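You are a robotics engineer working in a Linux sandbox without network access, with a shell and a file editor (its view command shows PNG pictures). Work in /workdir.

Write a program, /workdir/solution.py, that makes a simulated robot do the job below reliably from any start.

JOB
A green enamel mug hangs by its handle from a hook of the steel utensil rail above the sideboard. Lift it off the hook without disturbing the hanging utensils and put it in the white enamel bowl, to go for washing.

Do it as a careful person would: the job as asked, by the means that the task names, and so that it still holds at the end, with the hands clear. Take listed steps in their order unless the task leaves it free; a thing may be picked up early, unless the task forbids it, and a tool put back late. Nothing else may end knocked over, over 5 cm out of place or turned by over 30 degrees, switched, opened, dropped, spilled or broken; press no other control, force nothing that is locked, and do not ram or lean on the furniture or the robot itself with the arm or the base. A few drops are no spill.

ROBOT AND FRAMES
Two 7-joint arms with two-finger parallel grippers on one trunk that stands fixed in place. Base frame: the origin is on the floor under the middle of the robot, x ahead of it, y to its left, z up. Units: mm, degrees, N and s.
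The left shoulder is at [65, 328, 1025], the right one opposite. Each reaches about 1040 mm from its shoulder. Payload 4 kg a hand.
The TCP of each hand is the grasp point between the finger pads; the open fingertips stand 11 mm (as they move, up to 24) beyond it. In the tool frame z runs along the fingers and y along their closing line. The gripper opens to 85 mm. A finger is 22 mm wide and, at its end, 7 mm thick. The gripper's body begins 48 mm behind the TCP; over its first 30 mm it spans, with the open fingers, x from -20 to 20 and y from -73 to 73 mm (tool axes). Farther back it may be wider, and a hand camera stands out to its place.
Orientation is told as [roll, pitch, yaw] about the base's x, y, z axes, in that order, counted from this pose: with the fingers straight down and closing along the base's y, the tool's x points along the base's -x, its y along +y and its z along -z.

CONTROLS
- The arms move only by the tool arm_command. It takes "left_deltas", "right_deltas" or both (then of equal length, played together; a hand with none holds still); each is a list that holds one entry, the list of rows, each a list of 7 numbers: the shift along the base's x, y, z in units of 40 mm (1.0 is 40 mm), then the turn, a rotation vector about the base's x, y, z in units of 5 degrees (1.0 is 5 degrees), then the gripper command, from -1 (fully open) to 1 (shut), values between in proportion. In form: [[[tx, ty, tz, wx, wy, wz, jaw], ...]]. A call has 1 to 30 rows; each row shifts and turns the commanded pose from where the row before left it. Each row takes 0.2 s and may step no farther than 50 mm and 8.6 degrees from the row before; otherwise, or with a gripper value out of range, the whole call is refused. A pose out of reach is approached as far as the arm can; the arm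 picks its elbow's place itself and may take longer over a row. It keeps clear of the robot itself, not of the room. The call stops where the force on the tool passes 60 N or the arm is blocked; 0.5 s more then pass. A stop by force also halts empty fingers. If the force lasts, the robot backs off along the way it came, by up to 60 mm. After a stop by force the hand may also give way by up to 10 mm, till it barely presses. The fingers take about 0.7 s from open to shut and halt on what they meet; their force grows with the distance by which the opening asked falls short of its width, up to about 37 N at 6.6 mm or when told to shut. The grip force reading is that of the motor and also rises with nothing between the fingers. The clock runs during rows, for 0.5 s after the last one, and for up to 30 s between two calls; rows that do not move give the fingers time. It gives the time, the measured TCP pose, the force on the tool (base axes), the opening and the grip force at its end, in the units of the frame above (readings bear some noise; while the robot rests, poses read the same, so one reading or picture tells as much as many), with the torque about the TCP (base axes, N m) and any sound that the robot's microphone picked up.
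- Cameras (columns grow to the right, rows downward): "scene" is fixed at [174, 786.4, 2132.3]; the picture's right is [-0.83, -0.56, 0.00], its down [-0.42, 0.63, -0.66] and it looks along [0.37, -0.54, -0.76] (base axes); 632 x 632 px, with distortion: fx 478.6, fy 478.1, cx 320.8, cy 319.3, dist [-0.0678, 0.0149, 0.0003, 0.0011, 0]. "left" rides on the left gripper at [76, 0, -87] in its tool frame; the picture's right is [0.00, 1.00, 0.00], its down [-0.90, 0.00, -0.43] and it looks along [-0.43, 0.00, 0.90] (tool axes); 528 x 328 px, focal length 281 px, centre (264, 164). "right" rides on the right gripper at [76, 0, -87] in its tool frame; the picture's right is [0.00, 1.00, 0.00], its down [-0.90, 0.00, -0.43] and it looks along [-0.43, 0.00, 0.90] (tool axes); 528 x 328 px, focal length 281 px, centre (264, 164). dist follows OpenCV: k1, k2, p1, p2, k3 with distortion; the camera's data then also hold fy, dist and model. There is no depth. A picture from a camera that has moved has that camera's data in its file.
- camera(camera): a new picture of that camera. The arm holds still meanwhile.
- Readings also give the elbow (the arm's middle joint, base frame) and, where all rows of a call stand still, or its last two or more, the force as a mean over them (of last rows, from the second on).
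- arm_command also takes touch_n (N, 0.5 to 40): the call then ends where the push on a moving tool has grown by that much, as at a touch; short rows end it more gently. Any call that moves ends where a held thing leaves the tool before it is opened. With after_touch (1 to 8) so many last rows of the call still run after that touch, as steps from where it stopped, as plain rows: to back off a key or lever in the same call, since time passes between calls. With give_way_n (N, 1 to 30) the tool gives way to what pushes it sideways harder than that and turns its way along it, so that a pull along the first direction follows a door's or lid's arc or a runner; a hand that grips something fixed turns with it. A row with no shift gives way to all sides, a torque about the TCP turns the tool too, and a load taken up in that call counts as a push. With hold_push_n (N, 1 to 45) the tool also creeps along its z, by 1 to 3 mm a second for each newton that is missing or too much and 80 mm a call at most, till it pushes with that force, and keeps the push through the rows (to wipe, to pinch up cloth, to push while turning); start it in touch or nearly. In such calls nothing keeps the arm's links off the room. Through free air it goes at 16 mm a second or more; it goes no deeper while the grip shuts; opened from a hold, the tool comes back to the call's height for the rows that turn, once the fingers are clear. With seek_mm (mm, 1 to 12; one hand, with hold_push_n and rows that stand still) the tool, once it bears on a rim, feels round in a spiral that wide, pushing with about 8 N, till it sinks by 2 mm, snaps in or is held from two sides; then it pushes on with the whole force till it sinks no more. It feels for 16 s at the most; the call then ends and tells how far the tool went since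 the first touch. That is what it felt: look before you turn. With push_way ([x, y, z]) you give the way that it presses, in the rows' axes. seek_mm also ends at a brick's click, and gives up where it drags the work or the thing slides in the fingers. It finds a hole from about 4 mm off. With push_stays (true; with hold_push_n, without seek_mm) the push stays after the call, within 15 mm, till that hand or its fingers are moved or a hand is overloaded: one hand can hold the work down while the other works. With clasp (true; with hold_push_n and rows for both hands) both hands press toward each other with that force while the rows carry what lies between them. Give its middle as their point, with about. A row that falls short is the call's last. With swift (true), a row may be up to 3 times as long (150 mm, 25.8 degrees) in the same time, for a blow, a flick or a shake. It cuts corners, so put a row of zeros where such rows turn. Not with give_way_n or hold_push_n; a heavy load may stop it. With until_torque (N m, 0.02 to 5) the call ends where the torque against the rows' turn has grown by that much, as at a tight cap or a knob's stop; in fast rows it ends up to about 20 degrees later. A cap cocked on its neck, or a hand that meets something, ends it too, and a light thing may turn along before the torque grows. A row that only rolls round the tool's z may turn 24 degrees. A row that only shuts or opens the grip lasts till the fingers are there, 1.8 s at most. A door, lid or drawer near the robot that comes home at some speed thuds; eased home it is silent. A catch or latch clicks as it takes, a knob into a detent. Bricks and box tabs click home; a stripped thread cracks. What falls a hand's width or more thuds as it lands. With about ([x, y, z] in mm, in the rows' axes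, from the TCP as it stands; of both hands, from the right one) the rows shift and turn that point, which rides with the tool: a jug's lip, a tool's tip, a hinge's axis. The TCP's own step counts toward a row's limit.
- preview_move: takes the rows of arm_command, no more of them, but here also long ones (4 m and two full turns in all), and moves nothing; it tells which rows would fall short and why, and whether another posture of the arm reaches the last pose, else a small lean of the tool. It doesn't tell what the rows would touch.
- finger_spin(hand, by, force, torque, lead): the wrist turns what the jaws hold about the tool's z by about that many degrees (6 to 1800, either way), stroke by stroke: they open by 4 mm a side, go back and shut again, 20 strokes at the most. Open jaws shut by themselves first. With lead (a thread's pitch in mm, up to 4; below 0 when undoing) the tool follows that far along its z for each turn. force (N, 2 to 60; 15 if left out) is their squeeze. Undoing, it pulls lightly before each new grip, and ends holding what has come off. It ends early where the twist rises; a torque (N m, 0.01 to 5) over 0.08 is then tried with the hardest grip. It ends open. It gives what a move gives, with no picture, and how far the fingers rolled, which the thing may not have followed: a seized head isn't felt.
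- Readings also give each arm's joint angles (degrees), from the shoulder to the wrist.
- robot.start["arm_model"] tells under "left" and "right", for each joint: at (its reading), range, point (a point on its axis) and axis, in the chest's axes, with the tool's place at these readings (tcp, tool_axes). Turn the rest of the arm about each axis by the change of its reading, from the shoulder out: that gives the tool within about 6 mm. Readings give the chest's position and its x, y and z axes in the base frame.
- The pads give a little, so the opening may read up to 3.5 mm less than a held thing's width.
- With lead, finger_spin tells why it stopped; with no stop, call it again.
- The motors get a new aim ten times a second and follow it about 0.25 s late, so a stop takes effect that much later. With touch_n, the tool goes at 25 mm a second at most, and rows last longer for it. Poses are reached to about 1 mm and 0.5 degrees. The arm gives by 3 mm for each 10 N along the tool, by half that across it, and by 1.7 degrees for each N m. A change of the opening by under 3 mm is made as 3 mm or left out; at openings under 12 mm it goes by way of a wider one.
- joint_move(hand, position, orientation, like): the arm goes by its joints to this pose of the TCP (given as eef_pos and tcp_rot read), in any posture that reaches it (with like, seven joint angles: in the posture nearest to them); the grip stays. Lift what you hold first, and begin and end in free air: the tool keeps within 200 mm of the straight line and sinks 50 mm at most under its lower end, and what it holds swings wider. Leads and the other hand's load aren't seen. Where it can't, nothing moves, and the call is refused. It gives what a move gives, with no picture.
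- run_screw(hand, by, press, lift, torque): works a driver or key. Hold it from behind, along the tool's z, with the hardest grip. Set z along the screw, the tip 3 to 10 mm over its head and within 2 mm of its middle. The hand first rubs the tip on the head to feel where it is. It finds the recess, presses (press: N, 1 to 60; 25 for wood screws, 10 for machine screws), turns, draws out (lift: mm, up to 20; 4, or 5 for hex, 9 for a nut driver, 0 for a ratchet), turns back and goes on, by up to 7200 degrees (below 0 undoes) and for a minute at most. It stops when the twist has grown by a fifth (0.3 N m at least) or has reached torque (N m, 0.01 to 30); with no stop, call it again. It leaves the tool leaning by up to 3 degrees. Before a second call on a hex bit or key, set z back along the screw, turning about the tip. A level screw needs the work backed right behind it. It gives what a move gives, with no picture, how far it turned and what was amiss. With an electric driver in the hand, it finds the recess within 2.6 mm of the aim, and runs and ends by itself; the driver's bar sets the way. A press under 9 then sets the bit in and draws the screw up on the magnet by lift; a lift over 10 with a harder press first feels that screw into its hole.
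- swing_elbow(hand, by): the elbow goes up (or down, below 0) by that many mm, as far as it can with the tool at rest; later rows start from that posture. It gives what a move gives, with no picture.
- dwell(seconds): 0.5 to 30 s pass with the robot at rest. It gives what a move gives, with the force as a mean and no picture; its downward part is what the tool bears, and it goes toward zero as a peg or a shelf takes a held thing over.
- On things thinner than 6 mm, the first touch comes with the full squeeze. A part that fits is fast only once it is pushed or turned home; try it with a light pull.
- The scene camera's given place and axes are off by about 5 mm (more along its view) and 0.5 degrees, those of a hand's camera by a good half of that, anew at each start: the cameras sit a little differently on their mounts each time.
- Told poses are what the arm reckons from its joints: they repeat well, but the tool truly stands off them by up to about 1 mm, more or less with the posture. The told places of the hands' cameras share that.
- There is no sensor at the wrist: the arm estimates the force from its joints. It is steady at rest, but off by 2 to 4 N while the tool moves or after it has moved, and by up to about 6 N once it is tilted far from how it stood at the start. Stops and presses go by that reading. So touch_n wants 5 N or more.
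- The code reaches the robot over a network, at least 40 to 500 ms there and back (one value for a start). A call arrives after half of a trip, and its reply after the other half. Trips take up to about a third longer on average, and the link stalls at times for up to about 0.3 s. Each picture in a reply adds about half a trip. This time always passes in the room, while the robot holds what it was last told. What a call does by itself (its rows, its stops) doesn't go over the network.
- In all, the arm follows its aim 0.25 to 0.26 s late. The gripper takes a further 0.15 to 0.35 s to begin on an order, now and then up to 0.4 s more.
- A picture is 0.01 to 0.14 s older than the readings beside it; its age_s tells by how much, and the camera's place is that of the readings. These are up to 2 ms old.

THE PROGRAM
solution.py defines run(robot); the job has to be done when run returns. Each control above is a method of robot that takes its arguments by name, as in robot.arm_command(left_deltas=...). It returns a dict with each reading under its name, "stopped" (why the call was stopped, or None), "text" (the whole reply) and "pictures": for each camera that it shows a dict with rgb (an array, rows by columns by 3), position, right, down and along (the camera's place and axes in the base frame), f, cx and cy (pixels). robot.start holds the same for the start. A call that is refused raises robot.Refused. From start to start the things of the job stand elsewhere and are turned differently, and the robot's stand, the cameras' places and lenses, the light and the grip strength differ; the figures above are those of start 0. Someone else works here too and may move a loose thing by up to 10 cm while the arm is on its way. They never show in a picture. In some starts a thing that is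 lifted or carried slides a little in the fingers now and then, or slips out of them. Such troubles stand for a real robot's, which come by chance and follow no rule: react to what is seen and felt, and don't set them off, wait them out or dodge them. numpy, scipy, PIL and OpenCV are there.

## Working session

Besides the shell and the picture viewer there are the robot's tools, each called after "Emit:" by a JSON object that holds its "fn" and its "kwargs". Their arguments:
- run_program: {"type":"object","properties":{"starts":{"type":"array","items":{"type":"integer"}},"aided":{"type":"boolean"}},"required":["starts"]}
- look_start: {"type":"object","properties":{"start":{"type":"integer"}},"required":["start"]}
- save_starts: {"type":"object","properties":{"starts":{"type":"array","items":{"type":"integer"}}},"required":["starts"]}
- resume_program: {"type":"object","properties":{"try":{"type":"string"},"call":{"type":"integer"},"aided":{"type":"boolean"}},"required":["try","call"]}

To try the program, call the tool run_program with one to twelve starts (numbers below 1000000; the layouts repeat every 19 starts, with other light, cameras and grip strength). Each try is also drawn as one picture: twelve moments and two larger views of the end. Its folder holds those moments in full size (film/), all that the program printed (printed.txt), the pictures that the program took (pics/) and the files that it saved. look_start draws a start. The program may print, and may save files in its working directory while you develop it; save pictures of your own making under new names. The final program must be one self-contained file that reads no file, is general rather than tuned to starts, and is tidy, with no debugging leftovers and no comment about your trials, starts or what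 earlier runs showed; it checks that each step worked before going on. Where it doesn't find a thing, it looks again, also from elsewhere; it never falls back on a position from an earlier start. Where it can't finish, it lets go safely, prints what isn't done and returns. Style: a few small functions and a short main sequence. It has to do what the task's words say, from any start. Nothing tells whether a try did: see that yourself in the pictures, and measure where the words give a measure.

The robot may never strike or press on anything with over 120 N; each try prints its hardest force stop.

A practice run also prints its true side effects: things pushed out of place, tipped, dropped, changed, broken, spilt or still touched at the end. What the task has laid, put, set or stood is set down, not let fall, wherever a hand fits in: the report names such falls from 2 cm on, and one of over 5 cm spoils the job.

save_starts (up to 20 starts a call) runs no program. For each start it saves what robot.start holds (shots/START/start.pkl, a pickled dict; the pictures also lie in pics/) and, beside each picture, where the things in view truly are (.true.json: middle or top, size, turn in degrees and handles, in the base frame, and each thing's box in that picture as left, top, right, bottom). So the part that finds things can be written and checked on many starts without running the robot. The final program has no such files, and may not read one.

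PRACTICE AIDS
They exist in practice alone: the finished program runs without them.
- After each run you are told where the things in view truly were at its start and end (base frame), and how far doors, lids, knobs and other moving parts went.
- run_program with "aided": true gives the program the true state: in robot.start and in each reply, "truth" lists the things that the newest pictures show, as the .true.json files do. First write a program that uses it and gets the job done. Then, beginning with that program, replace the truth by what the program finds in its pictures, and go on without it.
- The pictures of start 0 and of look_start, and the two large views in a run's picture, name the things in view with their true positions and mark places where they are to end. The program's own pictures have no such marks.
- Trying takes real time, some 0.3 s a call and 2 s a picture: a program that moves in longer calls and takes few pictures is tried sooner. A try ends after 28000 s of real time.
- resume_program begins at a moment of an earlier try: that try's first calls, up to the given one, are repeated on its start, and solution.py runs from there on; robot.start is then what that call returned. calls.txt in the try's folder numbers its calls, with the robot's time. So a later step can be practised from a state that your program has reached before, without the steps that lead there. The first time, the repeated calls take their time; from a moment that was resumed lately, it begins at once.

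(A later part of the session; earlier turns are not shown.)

```bash
cd /workdir; mkdir -p dev; cat > dev/summ.py <<'E'
import json,pickle,sys,numpy as np
for i in map(int,sys.argv[1:]):
    t={x['name']:x for x in json.load(open(f'/workdir/shots/{i}/pics/000_scene.true.json'))['things']}
    s=pickle.load(open(f'/workdir/shots/{i}/start.pkl','rb'))
    m=t.get('enamel mug',{});b=t.get('enamel bowl',{})
    print(i,'mug',m.get('centre'),m.get('yaw'),m.get('tilt'),m.get('size'),'| bowl',b.get('centre'),'| L',s['left_eef_pos'],s['left_tcp_rot'],'R',s['right_eef_pos'],s['right_tcp_rot'],'cam',s['pictures']['scene']['position'],s['chest position'], t.get('lantern',{}).get('centre'))
E
python3 dev/summ.py $(seq 0 18)
python3 -c "
from PIL import Image
import numpy as np,pickle
for k in range(4):
    ims=[pickle.load(open(f'shots/{i}/start.pkl','rb'))['pictures']['scene']['rgb'] for i in range(k*6,min(19,k*6+6))]
    W=Image.new('RGB',(632*3,632*2))
    for j,im in enumerate(ims): W.paste(Image.fromarray(im),((j%3)*632,(j//3)*632)); print(im.shape)
    W.save(f'dev/m{k}.png')
" | sort | uniq -c
```

```text
0 mug [716.0, 386.0, 1558.0] 89.0 69 [117.0, 78.0, 82.0] | bowl [369.0, 395.0, 886.0] | L [373.5, 335.2, 1129.4] [0.0, 0.0, 0.0] R [472.7, -485.4, 1130.0] [0.0, -0.1, 0.1] cam [ 174.   786.4 2132.3] [0.1, 0.0, 1024.9] [410.0, 600.0, 971.0]
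1 mug [666.0, 386.0, 1558.0] 89.0 69 [117.0, 78.0, 82.0] | bowl [320.0, 455.0, 886.0] | L [374.3, 335.4, 1129.7] [0.2, -0.2, 0.0] R [354.4, -442.7, 1129.4] [0.0, 0.0, 0.0] cam [-358.2  341.1 2159.6] [0.1, 0.1, 1024.8] [360.0, 600.0, 971.0]
2 mug [666.0, 337.0, 1558.0] 89.0 69 [117.0, 78.0, 82.0] | bowl [318.0, 238.0, 886.0] | L [373.9, 335.2, 1129.6] [0.0, -0.1, 0.0] R [278.1, -560.2, 1129.3] [0.0, 0.0, 0.0] cam [-623.6  642.7 2123.6] [0.0, 0.0, 1024.8] [360.0, 550.0, 971.0]
3 mug [666.0, 287.0, 1558.0] 89.0 69 [117.0, 78.0, 82.0] | bowl [322.0, 218.0, 886.0] | L [373.5, 335.4, 1129.1] [0.1, 0.0, 0.0] R [485.0, -226.7, 1129.4] [0.0, 0.0, 0.0] cam [-430.3  823.4 2161.6] [0.0, -0.3, 1025.0] [360.0, 500.0, 971.0]
4 mug [716.0, 337.0, 1558.0] 89.0 69 [117.0, 78.0, 82.0] | bowl [388.0, 327.0, 886.0] | L [373.4, 335.3, 1129.5] [0.0, 0.0, 0.0] R [485.4, -226.9, 1129.3] [0.0, 0.0, 0.0] cam [ 292.8  913.6 1986.9] [-0.1, 0.0, 1024.6] [410.0, 550.0, 971.0]
5 mug [666.0, 337.0, 1558.0] 89.0 69 [117.0, 78.0, 82.0] | bowl [331.0, 222.0, 886.0] | L [373.7, 335.3, 1129.1] [0.0, 0.0, 0.1] R [277.8, -560.5, 1129.3] [0.0, 0.0, 0.0] cam [-653.4  575.6 2132.2] [-0.1, 0.0, 1024.8] [360.0, 550.0, 971.0]
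6 mug [666.0, 386.0, 1558.0] 89.0 69 [117.0, 78.0, 82.0] | bowl [334.0, 270.0, 886.0] | L [373.5, 334.8, 1129.3] [0.0, -0.1, -0.1] R [354.5, -443.0, 1129.0] [0.0, 0.0, 0.0] cam [ -82.6  466.3 2225.1] [-0.1, -0.0, 1024.8] [360.0, 600.0, 971.0]
7 mug [716.0, -313.0, 1558.0] 89.0 69 [117.0, 78.0, 82.0] | bowl [376.0, -309.0, 886.0] | L [373.4, 335.9, 1129.6] [0.0, 0.0, 0.1] R [373.9, -335.8, 1128.8] [-0.3, 0.0, -0.2] cam [-235.8 -495.9 2058.8] [0.1, -0.1, 1024.6] [410.0, -100.0, 971.0]
8 mug [666.0, -263.0, 1558.0] 89.0 69 [117.0, 78.0, 82.0] | bowl [345.0, -274.0, 886.0] | L [374.1, 334.8, 1129.8] [0.2, -0.1, 0.0] R [373.8, -335.1, 1129.1] [0.0, -0.1, 0.0] cam [ 207.1 -883.  1946.2] [-0.0, -0.1, 1024.8] None
9 mug [666.0, -363.0, 1558.0] 89.0 69 [117.0, 78.0, 82.0] | bowl [336.0, -308.0, 886.0] | L [373.1, 335.3, 1129.2] [-0.1, 0.0, 0.1] R [374.1, -334.9, 1129.7] [0.0, -0.2, 0.0] cam [-373.  -997.7 2121. ] [0.0, 0.1, 1024.9] [360.0, -150.0, 971.0]
10 mug [666.0, 337.0, 1558.0] 89.0 69 [117.0, 78.0, 82.0] | bowl [316.0, 304.0, 886.0] | L [373.5, 335.6, 1128.8] [0.0, 0.1, 0.1] R [278.7, -560.7, 1129.3] [-0.1, 0.0, -0.1] cam [-397.8  315.4 2067.6] [0.3, -0.1, 1024.8] [360.0, 550.0, 971.0]
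11 mug [716.0, 337.0, 1558.0] 89.0 69 [117.0, 78.0, 82.0] | bowl [368.0, 254.0, 886.0] | L [373.5, 336.1, 1128.9] [0.1, 0.0, 0.1] R [484.8, -226.2, 1130.1] [0.0, -0.1, 0.1] cam [-213.1  450.3 2078.8] [-0.1, -0.1, 1024.9] [410.0, 550.0, 971.0]
12 mug [716.0, -313.0, 1558.0] 89.0 69 [117.0, 78.0, 82.0] | bowl [359.0, -311.0, 886.0] | L [373.9, 335.3, 1129.8] [-0.2, -0.1, 0.1] R [374.0, -335.1, 1129.5] [0.0, -0.1, 0.0] cam [-116.7 -640.7 2068.4] [0.0, -0.1, 1024.8] [410.0, -100.0, 971.0]
13 mug [666.0, 337.0, 1558.0] 89.0 69 [117.0, 78.0, 82.0] | bowl [330.0, 357.0, 886.0] | L [373.7, 335.7, 1129.2] [0.0, 0.0, 0.0] R [278.5, -560.4, 1129.4] [0.0, 0.0, 0.0] cam [ 514.   797.8 2140.3] [0.0, -0.0, 1025.0] [360.0, 550.0, 971.0]
14 mug [666.0, 337.0, 1558.0] 89.0 69 [117.0, 78.0, 82.0] | bowl [329.0, 235.0, 886.0] | L [373.5, 335.6, 1129.3] [0.0, 0.0, 0.0] R [278.4, -560.2, 1129.1] [0.0, 0.0, -0.1] cam [  38.5  599.  2170. ] [0.1, -0.0, 1024.9] [360.0, 550.0, 971.0]
15 mug [709.0, -516.0, 1558.0] 44.0 69 [117.0, 78.0, 82.0] | bowl [537.0, -250.0, 886.0] | L [373.6, 335.3, 1129.1] [0.0, 0.0, 0.0] R [373.4, -335.6, 1129.8] [0.0, -0.1, 0.0] cam [ 899.7  624.3 2051.7] [-0.1, -0.1, 1024.7] [643.0, -148.0, 971.0]
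16 mug [666.0, 337.0, 1558.0] 89.0 69 [117.0, 78.0, 82.0] | bowl [337.0, 331.0, 886.0] | L [373.6, 335.7, 1129.2] [0.2, 0.0, 0.0] R [278.2, -560.1, 1129.2] [0.0, 0.0, -0.1] cam [-199.6  155.6 2300.9] [0.1, -0.1, 1024.8] [360.0, 550.0, 971.0]
17 mug [716.0, -313.0, 1558.0] 89.0 69 [117.0, 78.0, 82.0] | bowl [361.0, -318.0, 886.0] | L [373.6, 335.6, 1129.7] [0.0, 0.0, 0.0] R [373.7, -335.5, 1129.5] [0.0, -0.1, 0.0] cam [  259.3 -1232.5  2134.3] [0.0, -0.0, 1024.9] [410.0, -100.0, 971.0]
18 mug [709.0, -516.0, 1558.0] 44.0 69 [117.0, 78.0, 82.0] | bowl [441.0, -302.0, 886.0] | L [373.8, 336.3, 1128.6] [0.0, 0.1, 0.2] R [373.3, -335.2, 1129.3] [0.0, 0.0, 0.0] cam [ 912.7  987.  2160.5] [-0.2, 0.0, 1025.1] [643.0, -148.0, 971.0]
     19 (632, 632, 3)
```

View /workdir/dev/m0.png

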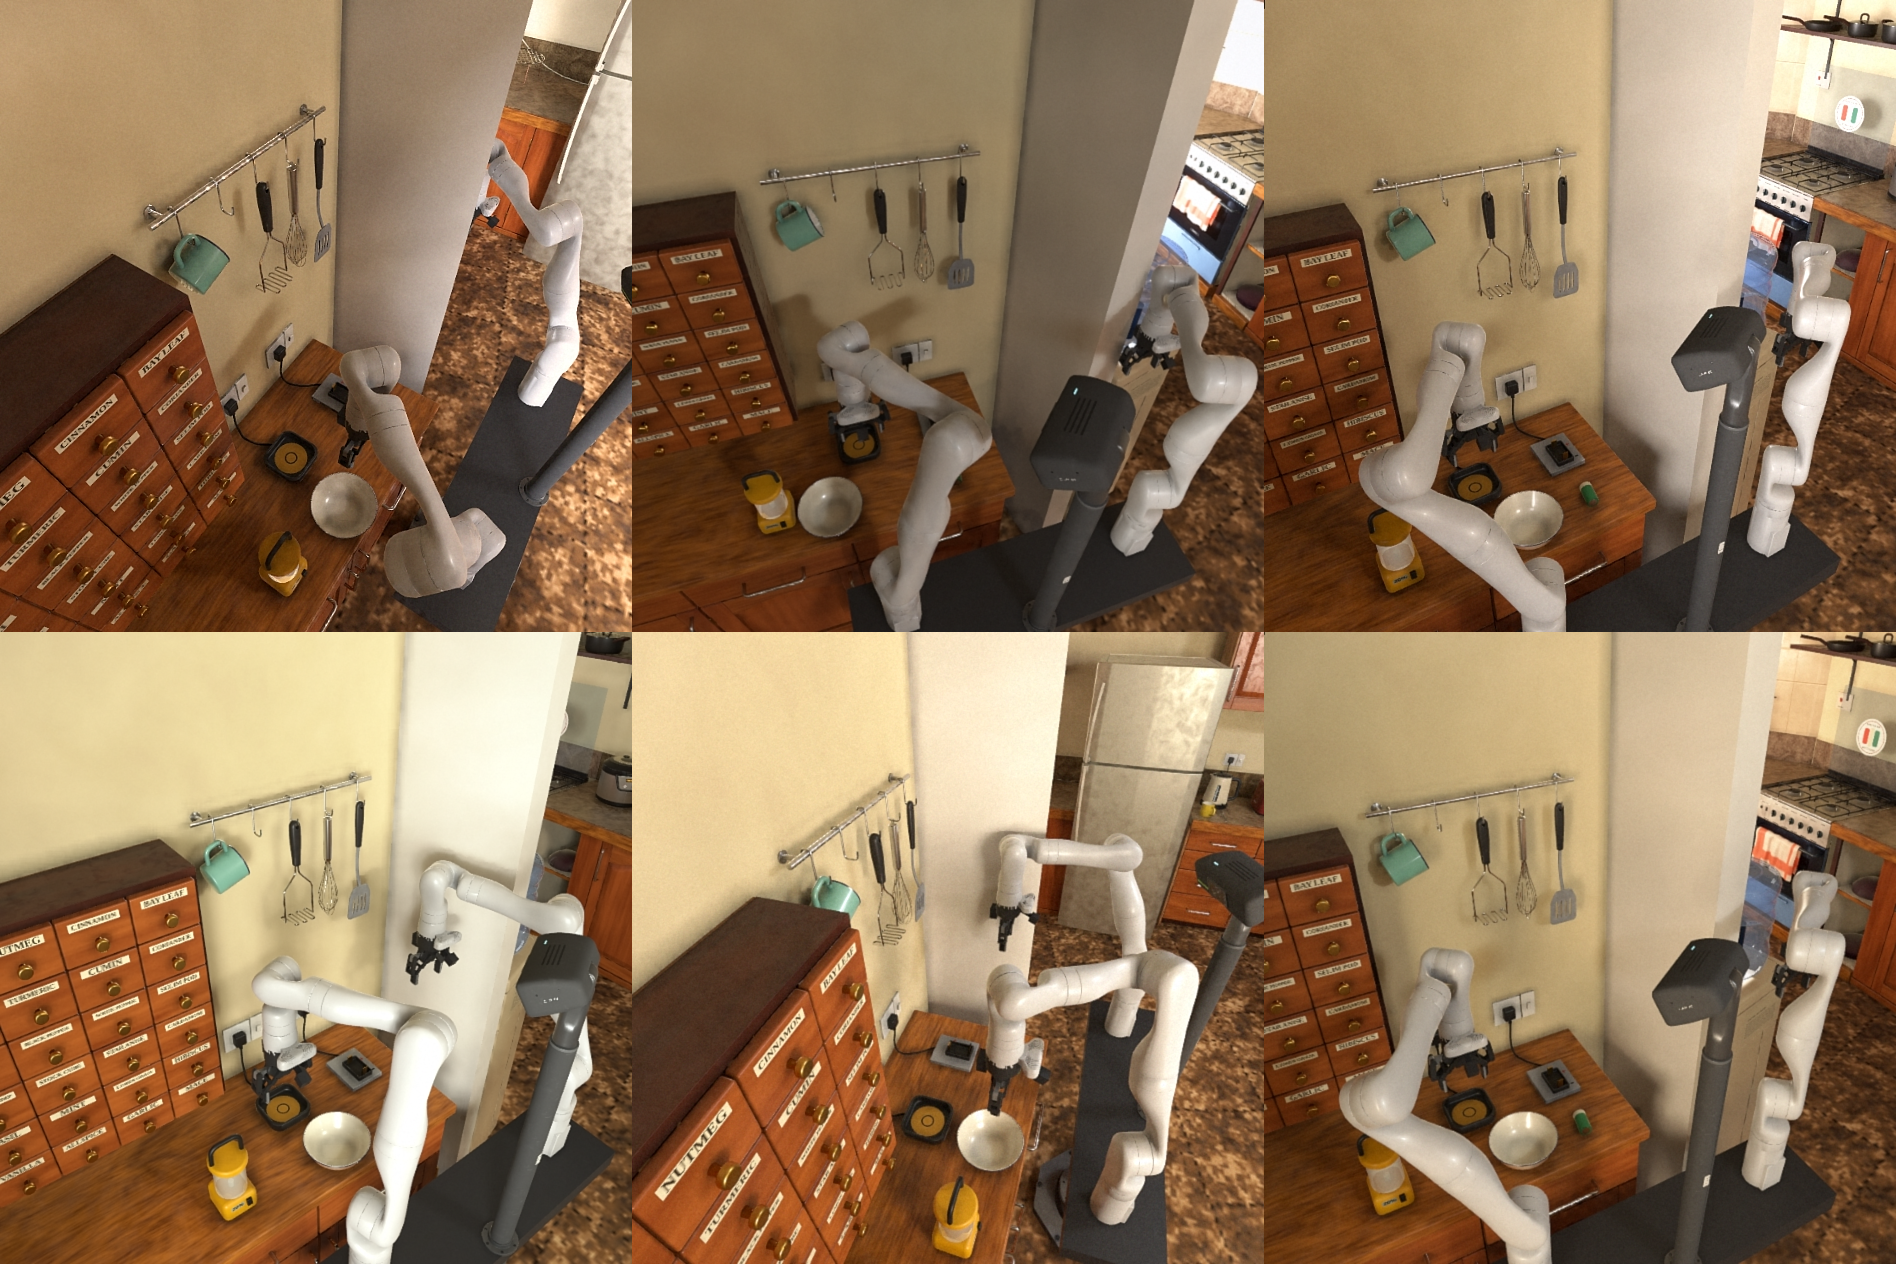

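View /workdir/dev/m1.png

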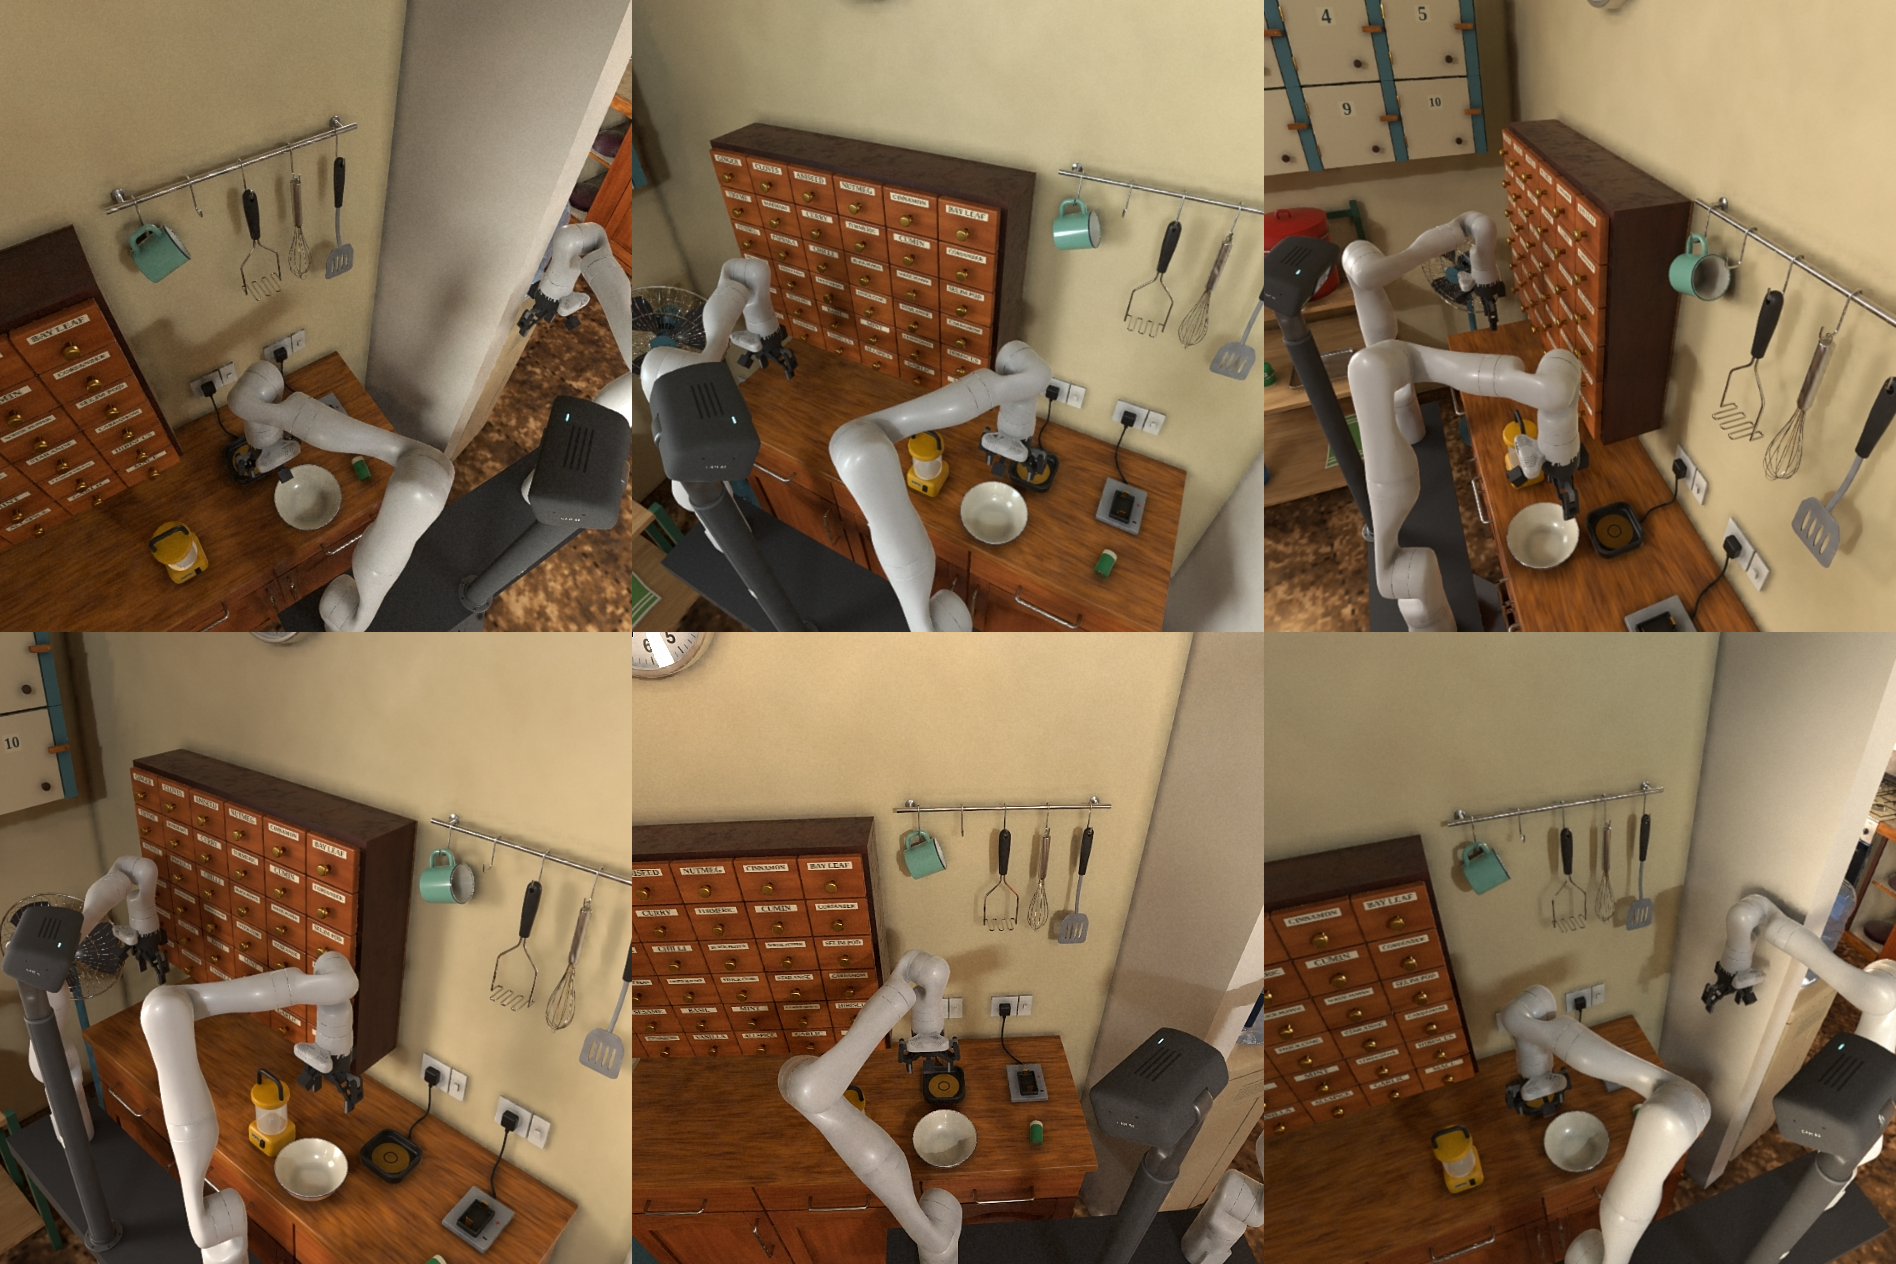

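View /workdir/dev/m2.png

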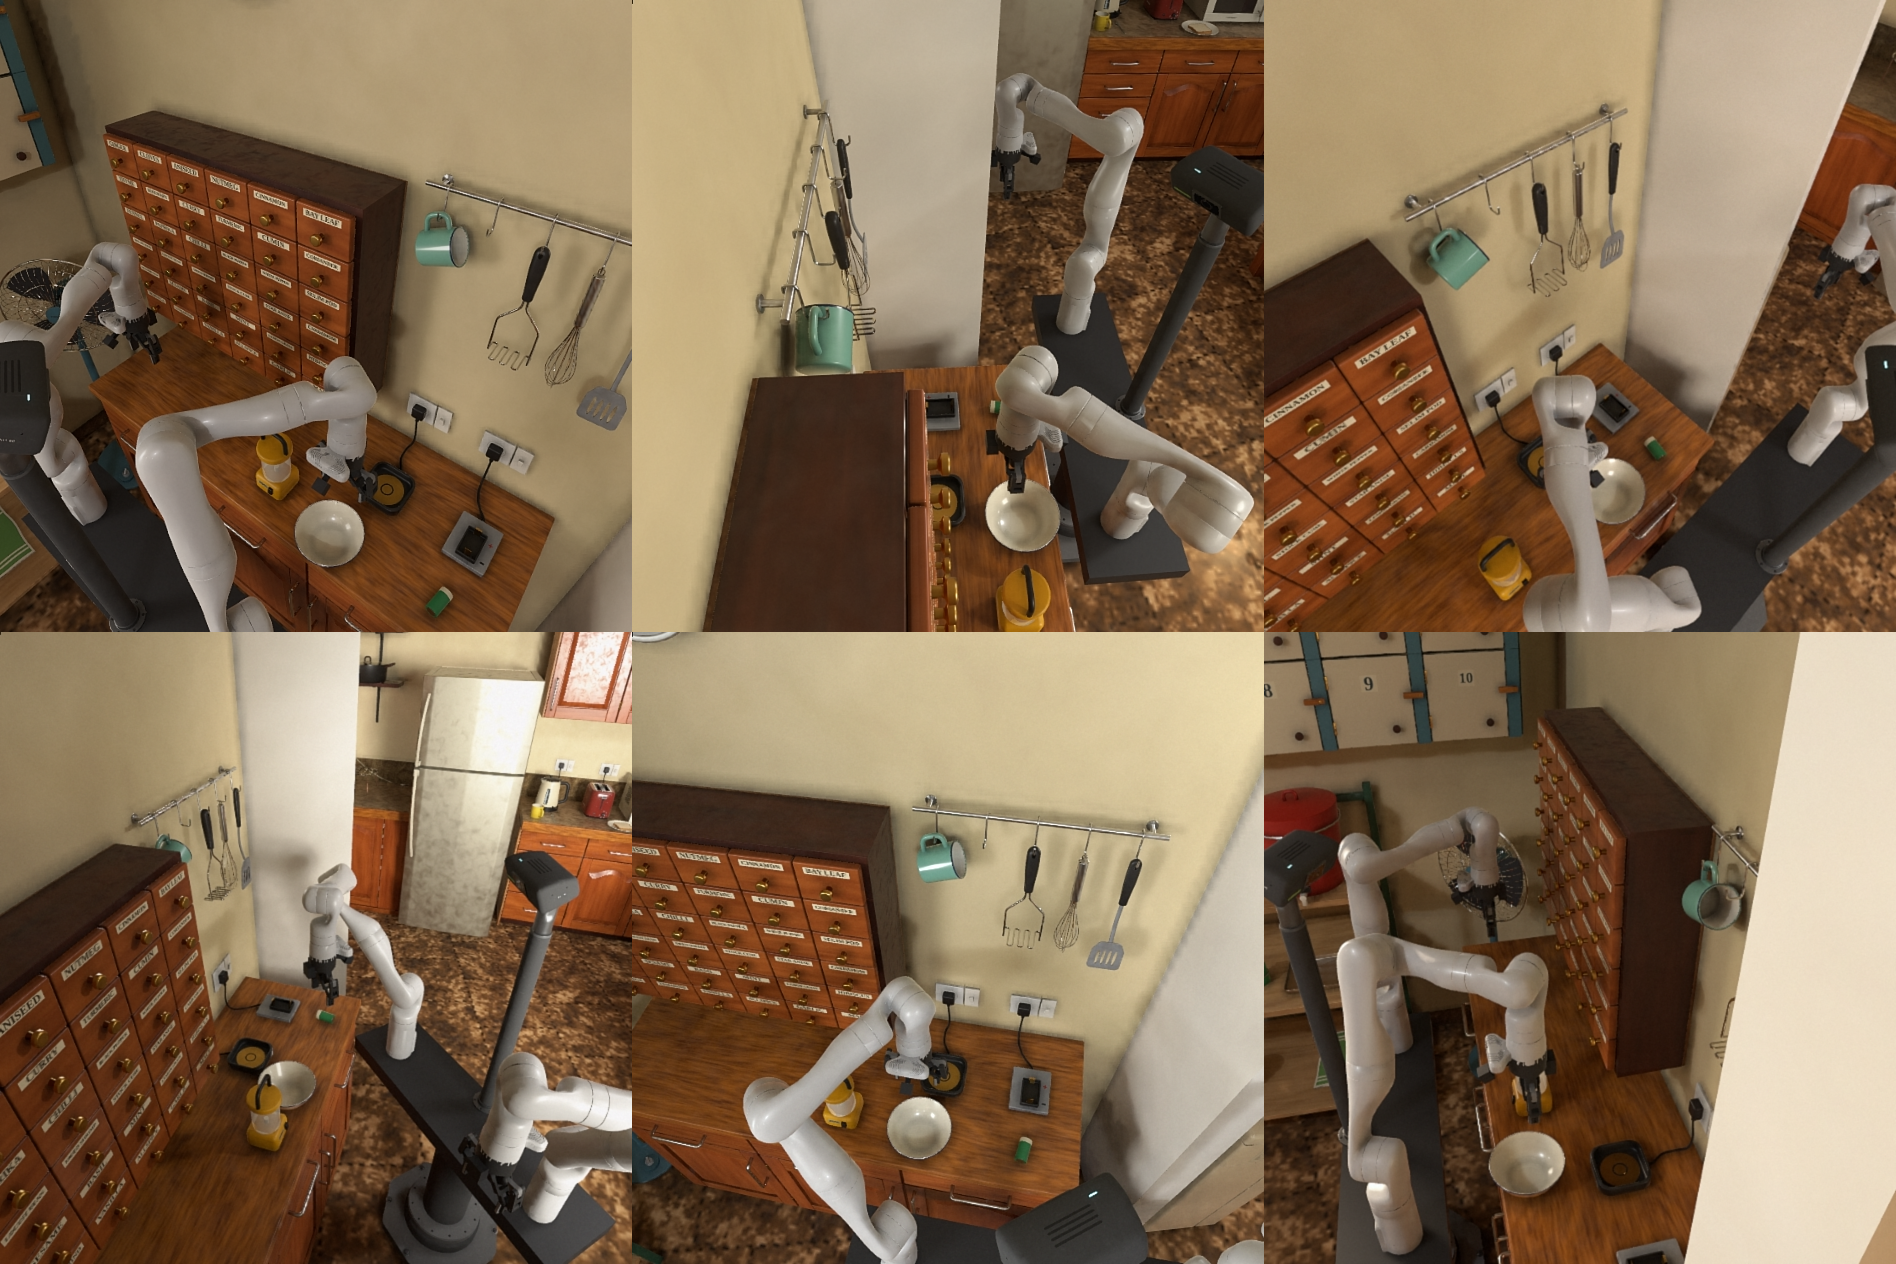

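```bash
cd /workdir; cat > dev/base.py <<'E'
import numpy as np, cv2, pickle
from scipy.spatial.transform import Rotation as Rot
R0=np.diag([-1.,1,-1])
UP=np.array([0,0,1.])
def unit(v): v=np.asarray(v,float); return v/np.linalg.norm(v)
def axes(z,x):
    z=unit(z); x=unit(np.asarray(x,float)-z*np.dot(x,z)); return np.column_stack([x,np.cross(z,x),z])
CAM_AT=np.array([76,0,-87.]); CAM_AX=np.column_stack([[0,1,0],unit([-.903,0,-.43]),unit([-.43,0,.903])])
class Arm:
    def __init__(s,robot,hand):
        s.r=robot; s.h=hand; s.last=robot.start; s.jaw=-1.; s.log=[]
    @property
    def p(s): return np.array(s.last[s.h+'_eef_pos'],float)
    @property
    def R(s): return Rot.from_euler('xyz',s.last[s.h+'_tcp_rot'],degrees=True).as_matrix()@R0
    def say(s,tag=''):
        l=s.last;h=s.h
        print(tag,'t',l['clock'],'p',l[h+'_eef_pos'],'rot',l[h+'_tcp_rot'],'F',l[h+'_force'],'T',l[h+'_ft_torque'],'w',l[h+'_width'],l[h+'_finger_force'],'q',l[h+'_joint angles'],'elb',l[h+'_elbow'],'stop',l['stopped'])
    def rows(s,rows,**k):
        for i in range(0,len(rows),30):
            s.last=s.r.arm_command(**{s.h+'_deltas':[[list(map(float,r)) for r in rows[i:i+30]]]},**k)
            if s.last['stopped']: break
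        return s.last['stopped']
    def move(s,p,R=None,step=30,turn=6,**k):
        R=s.R if R is None else R
        d=np.asarray(p)-s.p; w=Rot.from_matrix(R@s.R.T).as_rotvec(degrees=True)
        n=int(max(1,np.ceil(np.linalg.norm(d)/step),np.ceil(np.linalg.norm(w)/turn)))
        return s.rows([[*(d/n/40),*(w/n/5),s.jaw]]*n,**k)
    def grip(s,j):
        s.jaw=j; return s.rows([[0]*6+[j]]*2)
    def look(s,cam=None):
        cam=cam or s.h
        r=s.r.camera(camera=cam); pic=dict(r['pictures'][cam]); pic['tcp']=s.p; pic['R']=s.R; pic['cam']=cam; pic['truth']=r.get('truth'); pic['width']=s.last[s.h+'_width']
        s.log.append(pic); return pic
def cam_pose(eye,target,down):
    a=unit(np.asarray(target)-eye); d=unit(np.asarray(down,float)-a*np.dot(down,a)); C=np.column_stack([np.cross(d,a),d,a])
    R=C@CAM_AX.T
    return np.asarray(eye)-R@CAM_AT,R
def truth(r,name):
    t=r['truth']; t=t['things'] if isinstance(t,dict) else t
    return [x for x in t if x['name']==name][0]
E
cat > dev/e1.py <<'E'
def run(robot):
    m=truth(robot.start,'enamel mug'); b=truth(robot.start,'enamel bowl')
    M=np.array(m['centre']); B=np.array(b['centre'])
    a=Arm(robot,'left')
    a.look()
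    def view(eye,tg,down=UP):
        p,R=cam_pose(np.array(eye,float),tg,down); a.move(p,R); a.say('view'); print('  err',np.round(a.p-p,1), np.round(Rot.from_matrix(R@a.R.T).as_rotvec(degrees=True),1)); a.look()
    view([400,330,1350],M)
    print(a.last['text'])
    view(M+[-260,-40,-20],M)
    H=M+[0,0,45]
    view(H+[-175,0,0],H)
    view(H+[-150,-90,0],H)
    view(H+[-120,-130,20],H)
    view(H+[-150,-90,60],H)
    view(H+[-160,60,50],H)
    view(H+[-175,0,70],H)
    view(M+[-260,-40,-20],M)
    view(M+[-170,-40,-100],M)
    a.look('scene')
    pickle.dump(a.log,open('log.pkl','wb'))
E
cat dev/base.py dev/e1.py > solution.py
```

```text
(no output)
```

Emit:
{"fn": "run_program", "kwargs": {"starts": [0], "aided": true}}

```text
start 0: the program ran to its end; ended at 16 s after 22 calls; force stops 0; side effects: none; picture: runs/002_start0/film.png
truly, at the start (base frame, mm): enamel mug middle [716.0, 386.0, 1558.0], turned 89.0 degrees; enamel bowl middle [369.0, 395.0, 886.0], turned 90.0 degrees; dispenser bottle middle [662.0, -560.0, 1114.0], turned -115.0 degrees; lantern charger middle [570.0, 350.0, 870.0], turned -90.0 degrees; lantern middle [410.0, 600.0, 971.0], turned -90.0 degrees; lantern switch middle [361.0, 582.0, 900.0], turned to -9.0 degrees (shut -9.0, open 9.0); rechargeable cell middle [391.0, 102.0, 871.0], turned -10.0 degrees; hibiscus drawer middle [635.0, 578.0, 1164.0], slid to 0.0 (shut 0.0, open 117.0); mace drawer middle [635.0, 578.0, 1064.0], slid to 0.0 (shut 0.0, open 117.0); sprung minus contact middle [524.0, 100.0, 893.0], slid to -0.0 (shut 0.0, open 4.0); cardamom drawer middle [635.0, 578.0, 1264.0], slid to 0.0 (shut 0.0, open 117.0); lantern charger plug middle [758.0, 370.0, 1000.0], turned -90.0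 degrees; cell charger middle [570.0, 100.0, 878.0], turned -90.0 degrees; lantern charger wall switch middle [757.0, 304.0, 999.0], turned to 9.0 degrees (shut -9.0, open 9.0); lantern charger cord middle [714.0, 367.0, 888.0]; selim pod drawer middle [635.0, 578.0, 1364.0], slid to 0.0 (shut 0.0, open 117.0)
truly, at the end (base frame, mm): enamel mug middle [716.0, 386.0, 1558.0], turned 89.0 degrees; enamel bowl middle [369.0, 395.0, 886.0], turned 90.0 degrees; potato masher middle [716.0, 190.0, 1479.0], turned -180.0 degrees; dispenser bottle middle [662.0, -560.0, 1114.0], turned -115.0 degrees; bay leaf drawer middle [635.0, 578.0, 1564.0], slid to 0.0 (shut 0.0, open 117.0); coriander drawer middle [635.0, 578.0, 1464.0], slid to 0.0 (shut 0.0, open 117.0); bay leaf tin middle [649.0, 589.0, 1557.0], turned -74.0 degrees; selim pod drawer middle [635.0, 578.0, 1364.0], slid to 0.0 (shut 0.0, open 117.0); whisk middle [713.0, 83.0, 1462.0], turned 92.0 degrees; cardamom drawer middle [635.0, 578.0, 1264.0], slid to 0.0 (shut 0.0, open 117.0); cinnamon drawer middle [635.0, 713.0, 1564.0], slid to 0.0 (shut 0.0, open 117.0); cumin drawer middle [635.0, 713.0, 1464.0], slid to 0.0 (shut 0.0, open 117.0); cinnamon tin middle [649.0, 722.0, 1557.0], turned -103.0 degrees; white pepper drawer middle [635.0, 713.0, 1364.0], slid to 0.0 (shut 0.0, open 117.0); turner middle [710.0, -10.0, 1446.0], turned 180.0 degrees; hibiscus drawer middle [635.0, 578.0, 1164.0], slid to 0.0 (shut 0.0, open 117.0)
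truly, parts that move: lantern switch turns from -9 (shut) to 9 (open) degrees: -9 at the start, -9 to -9 on the way, -9 at the end; hibiscus drawer slides from 0 (shut) to 117 (open) mm: 0 at the start, 0 to 0 on the way, 0 at the end; mace drawer slides from 0 (shut) to 117 (open) mm: 0 at the start, 0 to 0 on the way, 0 at the end; sprung minus contact slides from 0 (shut) to 4 (open) mm: -0 at the start, -0 to -0 on the way, -0 at the end; cardamom drawer slides from 0 (shut) to 117 (open) mm: 0 at the start, 0 to 0 on the way, 0 at the end; lantern charger wall switch turns from -9 (shut) to 9 (open) degrees: 9 at the start, 9 to 9 on the way, 9 at the end; selim pod drawer slides from 0 (shut) to 117 (open) mm: 0 at the start, 0 to 0 on the way, 0 at the end; coriander drawer slides from 0 (shut) to 117 (open) mm: 0 at the start, 0 to 0 on the way, 0 at the end
.1]
right_force: [0.3, -0.2, 1.1]
right_ft_torque: [0.14, 0.09, 0.0]
right_width: 85.0
right_finger_force: 0.1
right_joint angles: [11.6, 21.1, 50.8, 71.4, -16.3, 94.6, -144.0]
right_elbow: [213.9, -306.0, 1416.0]
left joints allow a turn about the tool's z of: [90.0, -290.0]
chest position: [0.1, 0.0, 1024.9]
chest axes: [[1.0, 0.0, 0.0], [0.0, 1.0, 0.0], [0.0, 0.0, 1.0]]
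view t 6.4 p [563.7, 363.6, 1577.9] rot [0.3, -68.8, 8.5] F [0.1, -1.4, 0.9] T [0.17, 0.1, 0.05] w 85.0 0.1 q [123.5, -16.1, 70.2, 37.5, 64.3, 83.5, 158.3] elb [129.2, 416.8, 1431.1] stop None
  err [0.4 1.1 0.3] [-0.1 -0.1 -0. ]
view t 8.2 p [594.2, 371.8, 1596.7] rot [0.3, -67.6, 5.6] F [0.5, -0.7, 0.7] T [0.07, 0.08, 0.09] w 85.0 0.1 q [162.3, -20.0, 93.8, 9.4, 75.0, 90.3, 175.1] elb [195.1, 360.0, 1422.1] stop None
  err [-58.  -14.2 -37.5] [-0.3  3.1 -5.9]
view t 9.3 p [595.7, 370.5, 1596.8] rot [0.3, -67.5, 6.1] F [-0.1, -1.3, 0.1] T [0.05, 0.03, 0.17] w 85.0 0.0 q [166.7, -20.9, 85.7, 7.1, 87.7, 91.4, 175.5] elb [203.1, 352.1, 1420.0] stop None
  err [-65.7  17.3 -37.4] [-1.1  2.8 24.6]
view t 10.2 p [595.6, 370.4, 1596.8] rot [0.4, -67.6, 6.5] F [0.2, -1.2, 0.7] T [0.07, 0.16, 0.17] w 85.0 0.0 q [167.0, -20.9, 86.2, 7.2, 88.0, 91.4, 175.1] elb [202.9, 351.0, 1419.9] stop None
  err [-77.7  30.6 -44.7] [-4.6  8.6 40.3]
view t 11.1 p [595.6, 370.4, 1596.9] rot [0.3, -67.6, 6.5] F [0.2, -1.1, 0.7] T [0.08, 0.17, 0.17] w 85.0 0.0 q [167.0, -20.8, 86.1, 7.2, 88.0, 91.4, 175.1] elb [202.9, 351.0, 1419.9] stop None
  err [-69.3  15.1 -59.5] [-7.3 20.9 23.9]
view t 11.9 p [595.6, 370.4, 1596.8] rot [0.4, -67.6, 6.5] F [0.2, -1.2, 0.7] T [0.08, 0.16, 0.17] w 85.0 0.2 q [167.0, -20.9, 86.1, 7.2, 88.0, 91.4, 175.1] elb [202.9, 351.0, 1419.9] stop None
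  err [-68.6 -35.  -54.9] [  2.2  19.4 -27.1]
view t 12.8 p [595.6, 370.4, 1596.8] rot [0.3, -67.6, 6.5] F [0.2, -1.1, 0.7] T [0.07, 0.17, 0.17] w 85.0 0.0 q [167.0, -20.9, 86.1, 7.2, 88.0, 91.4, 175.1] elb [202.9, 351.0, 1419.9] stop None
  err [-60.3 -15.6 -63.9] [-1.6 24.8 -6.6]
view t 14.2 p [563.3, 364.1, 1578.0] rot [-0.9, -69.1, 9.4] F [0.2, 0.1, 0.3] T [0.0, -0.05, 0.05] w 85.0 0.1 q [132.6, -22.1, 55.9, 38.2, 86.5, 91.3, 155.2] elb [170.1, 438.1, 1416.9] stop None
  err [0.  1.6 0.4] [0.3 0.3 0.2]
view t 16.0 p [625.1, 363.4, 1539.8] rot [179.0, -85.9, -165.5] F [0.0, 0.2, 0.6] T [0.18, 0.04, -0.16] w 85.0 0.0 q [115.5, -32.0, 53.8, 82.8, 112.2, 67.7, 115.0] elb [162.1, 524.1, 1383.9] stop None
  err [ 0.2 -1.2 -0.6] [-0.  -0.2 -0.3]
```

```bash
cd /workdir; ls runs/002_start0 runs/002_start0/pics | head -50; head -50 runs/002_start0/printed.txt | grep -v ^right; cat > dev/mont.py <<'E'
import sys,pickle,numpy as np,cv2
# mont.py log.pkl out scale cols idx...
log=pickle.load(open(sys.argv[1],'rb')); sc=float(sys.argv[3]); cols=int(sys.argv[4]); idx=list(map(int,sys.argv[5:])) or range(len(log))
ims=[]
for i in idx:
    im=log[i]['rgb'][...,::-1].copy()
    if log[i].get('down',[0,0,-1])[2]>0.5 and im.shape[0]<400: im=im[::-1,::-1].copy()
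    im=cv2.resize(im,None,fx=sc,fy=sc,interpolation=cv2.INTER_CUBIC); cv2.putText(im,str(i),(5,20),0,.7,(0,255,255),2); ims.append(im)
h=max(i.shape[0] for i in ims);w=max(i.shape[1] for i in ims)
W=np.zeros((h*((len(ims)+cols-1)//cols),w*cols,3),np.uint8)
for j,im in enumerate(ims): W[(j//cols)*h:(j//cols)*h+im.shape[0],(j%cols)*w:(j%cols)*w+im.shape[1]]=im
cv2.imwrite(sys.argv[2],W)
E
python3 dev/mont.py runs/002_start0/log.pkl dev/v.png 1.7 2 1 2 3 10
```

```text
runs/002_start0:
calls.txt
film
film.png
log.pkl
pics
printed.txt
solution.py

runs/002_start0/pics:
000_left.json
000_left.png
000_right.json
000_right.png
000_scene.json
000_scene.png
001_left.json
001_left.png
003_left.json
003_left.png
006_left.json
006_left.png
008_left.json
008_left.png
010_left.json
010_left.png
012_left.json
012_left.png
014_left.json
014_left.png
017_left.json
017_left.png
019_left.json
019_left.png
021_left.json
021_left.png
023_left.json
023_left.png
024_scene.json
024_scene.png
view t 4.1 p [475.2, 342.8, 1436.8] rot [179.5, -82.5, -169.5] F [0.1, -0.9, 0.1] T [0.1, -0.03, -0.02] w 85.0 0.0 q [79.7, -34.7, 22.1, 118.4, 108.8, 69.9, 91.9] elb [23.0, 565.0, 1371.8] stop None
  err [ 0.  -0.5  0.1] [-0.1  0.   0. ]
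clock: 4.1
left_eef_pos: [475.2, 342.8, 1436.8]
left_tcp_rot: [179.5, -82.5, -169.5]
left_force: [0.1, -0.9, 0.1]
left_ft_torque: [0.1, -0.03, -0.02]
left_width: 85.0
left_finger_force: 0.0
left_joint angles: [79.7, -34.7, 22.1, 118.4, 108.8, 69.9, 91.9]
left_elbow: [23.0, 565.0, 1371.8]
left joints allow a turn about the tool's z of: [90.0, -290.0]
chest position: [0.1, 0.0, 1024.9]
chest axes: [[1.0, 0.0, 0.0], [0.0, 1.0, 0.0], [0.0, 0.0, 1.0]]
view t 6.4 p [563.7, 363.6, 1577.9] rot [0.3, -68.8, 8.5] F [0.1, -1.4, 0.9] T [0.17, 0.1, 0.05] w 85.0 0.1 q [123.5, -16.1, 70.2, 37.5, 64.3, 83.5, 158.3] elb [129.2, 416.8, 1431.1] stop None
  err [0.4 1.1 0.3] [-0.1 -0.1 -0. ]
view t 8.2 p [594.2, 371.8, 1596.7] rot [0.3, -67.6, 5.6] F [0.5, -0.7, 0.7] T [0.07, 0.08, 0.09] w 85.0 0.1 q [162.3, -20.0, 93.8, 9.4, 75.0, 90.3, 175.1] elb [195.1, 360.0, 1422.1] stop None
  err [-58.  -14.2 -37.5] [-0.3  3.1 -5.9]
view t 9.3 p [595.7, 370.5, 1596.8] rot [0.3, -67.5, 6.1] F [-0.1, -1.3, 0.1] T [0.05, 0.03, 0.17] w 85.0 0.0 q [166.7, -20.9, 85.7, 7.1, 87.7, 91.4, 175.5] elb [203.1, 352.1, 1420.0] stop None
  err [-65.7  17.3 -37.4] [-1.1  2.8 24.6]
view t 10.2 p [595.6, 370.4, 1596.8] rot [0.4, -67.6, 6.5] F [0.2, -1.2, 0.7] T [0.07, 0.16, 0.17] w 85.0 0.0 q [167.0, -20.9, 86.2, 7.2, 88.0, 91.4, 175.1] elb [202.9, 351.0, 1419.9] stop None
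  err [-77.7  30.6 -44.7] [-4.6  8.6 40.3]
view t 11.1 p [595.6, 370.4, 1596.9] rot [0.3, -67.6, 6.5] F [0.2, -1.1, 0.7] T [0.08, 0.17, 0.17] w 85.0 0.0 q [167.0, -20.8, 86.1, 7.2, 88.0, 91.4, 175.1] elb [202.9, 351.0, 1419.9] stop None
  err [-69.3  15.1 -59.5] [-7.3 20.9 23.9]
view t 11.9 p [595.6, 370.4, 1596.8] rot [0.4, -67.6, 6.5] F [0.2, -1.2, 0.7] T [0.08, 0.16, 0.17] w 85.0 0.2 q [167.0, -20.9, 86.1, 7.2, 88.0, 91.4, 175.1] elb [202.9, 351.0, 1419.9] stop None
  err [-68.6 -35.  -54.9] [  2.2  19.4 -27.1]
view t 12.8 p [595.6, 370.4, 1596.8] rot [0.3, -67.6, 6.5] F [0.2, -1.1, 0.7] T [0.07, 0.17, 0.17] w 85.0 0.0 q [167.0, -20.9, 86.1, 7.2, 88.0, 91.4, 175.1] elb [202.9, 351.0, 1419.9] stop None
  err [-60.3 -15.6 -63.9] [-1.6 24.8 -6.6]
view t 14.2 p [563.3, 364.1, 1578.0] rot [-0.9, -69.1, 9.4] F [0.2, 0.1, 0.3] T [0.0, -0.05, 0.05] w 85.0 0.1 q [132.6, -22.1, 55.9, 38.2, 86.5, 91.3, 155.2] elb [170.1, 438.1, 1416.9] stop None
  err [0.  1.6 0.4] [0.3 0.3 0.2]
view t 16.0 p [625.1, 363.4, 1539.8] rot [179.0, -85.9, -165.5] F [0.0, 0.2, 0.6] T [0.18, 0.04, -0.16] w 85.0 0.0 q [115.5, -32.0, 53.8, 82.8, 112.2, 67.7, 115.0] elb [162.1, 524.1, 1383.9] stop None
  err [ 0.2 -1.2 -0.6] [-0.  -0.2 -0.3]
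```

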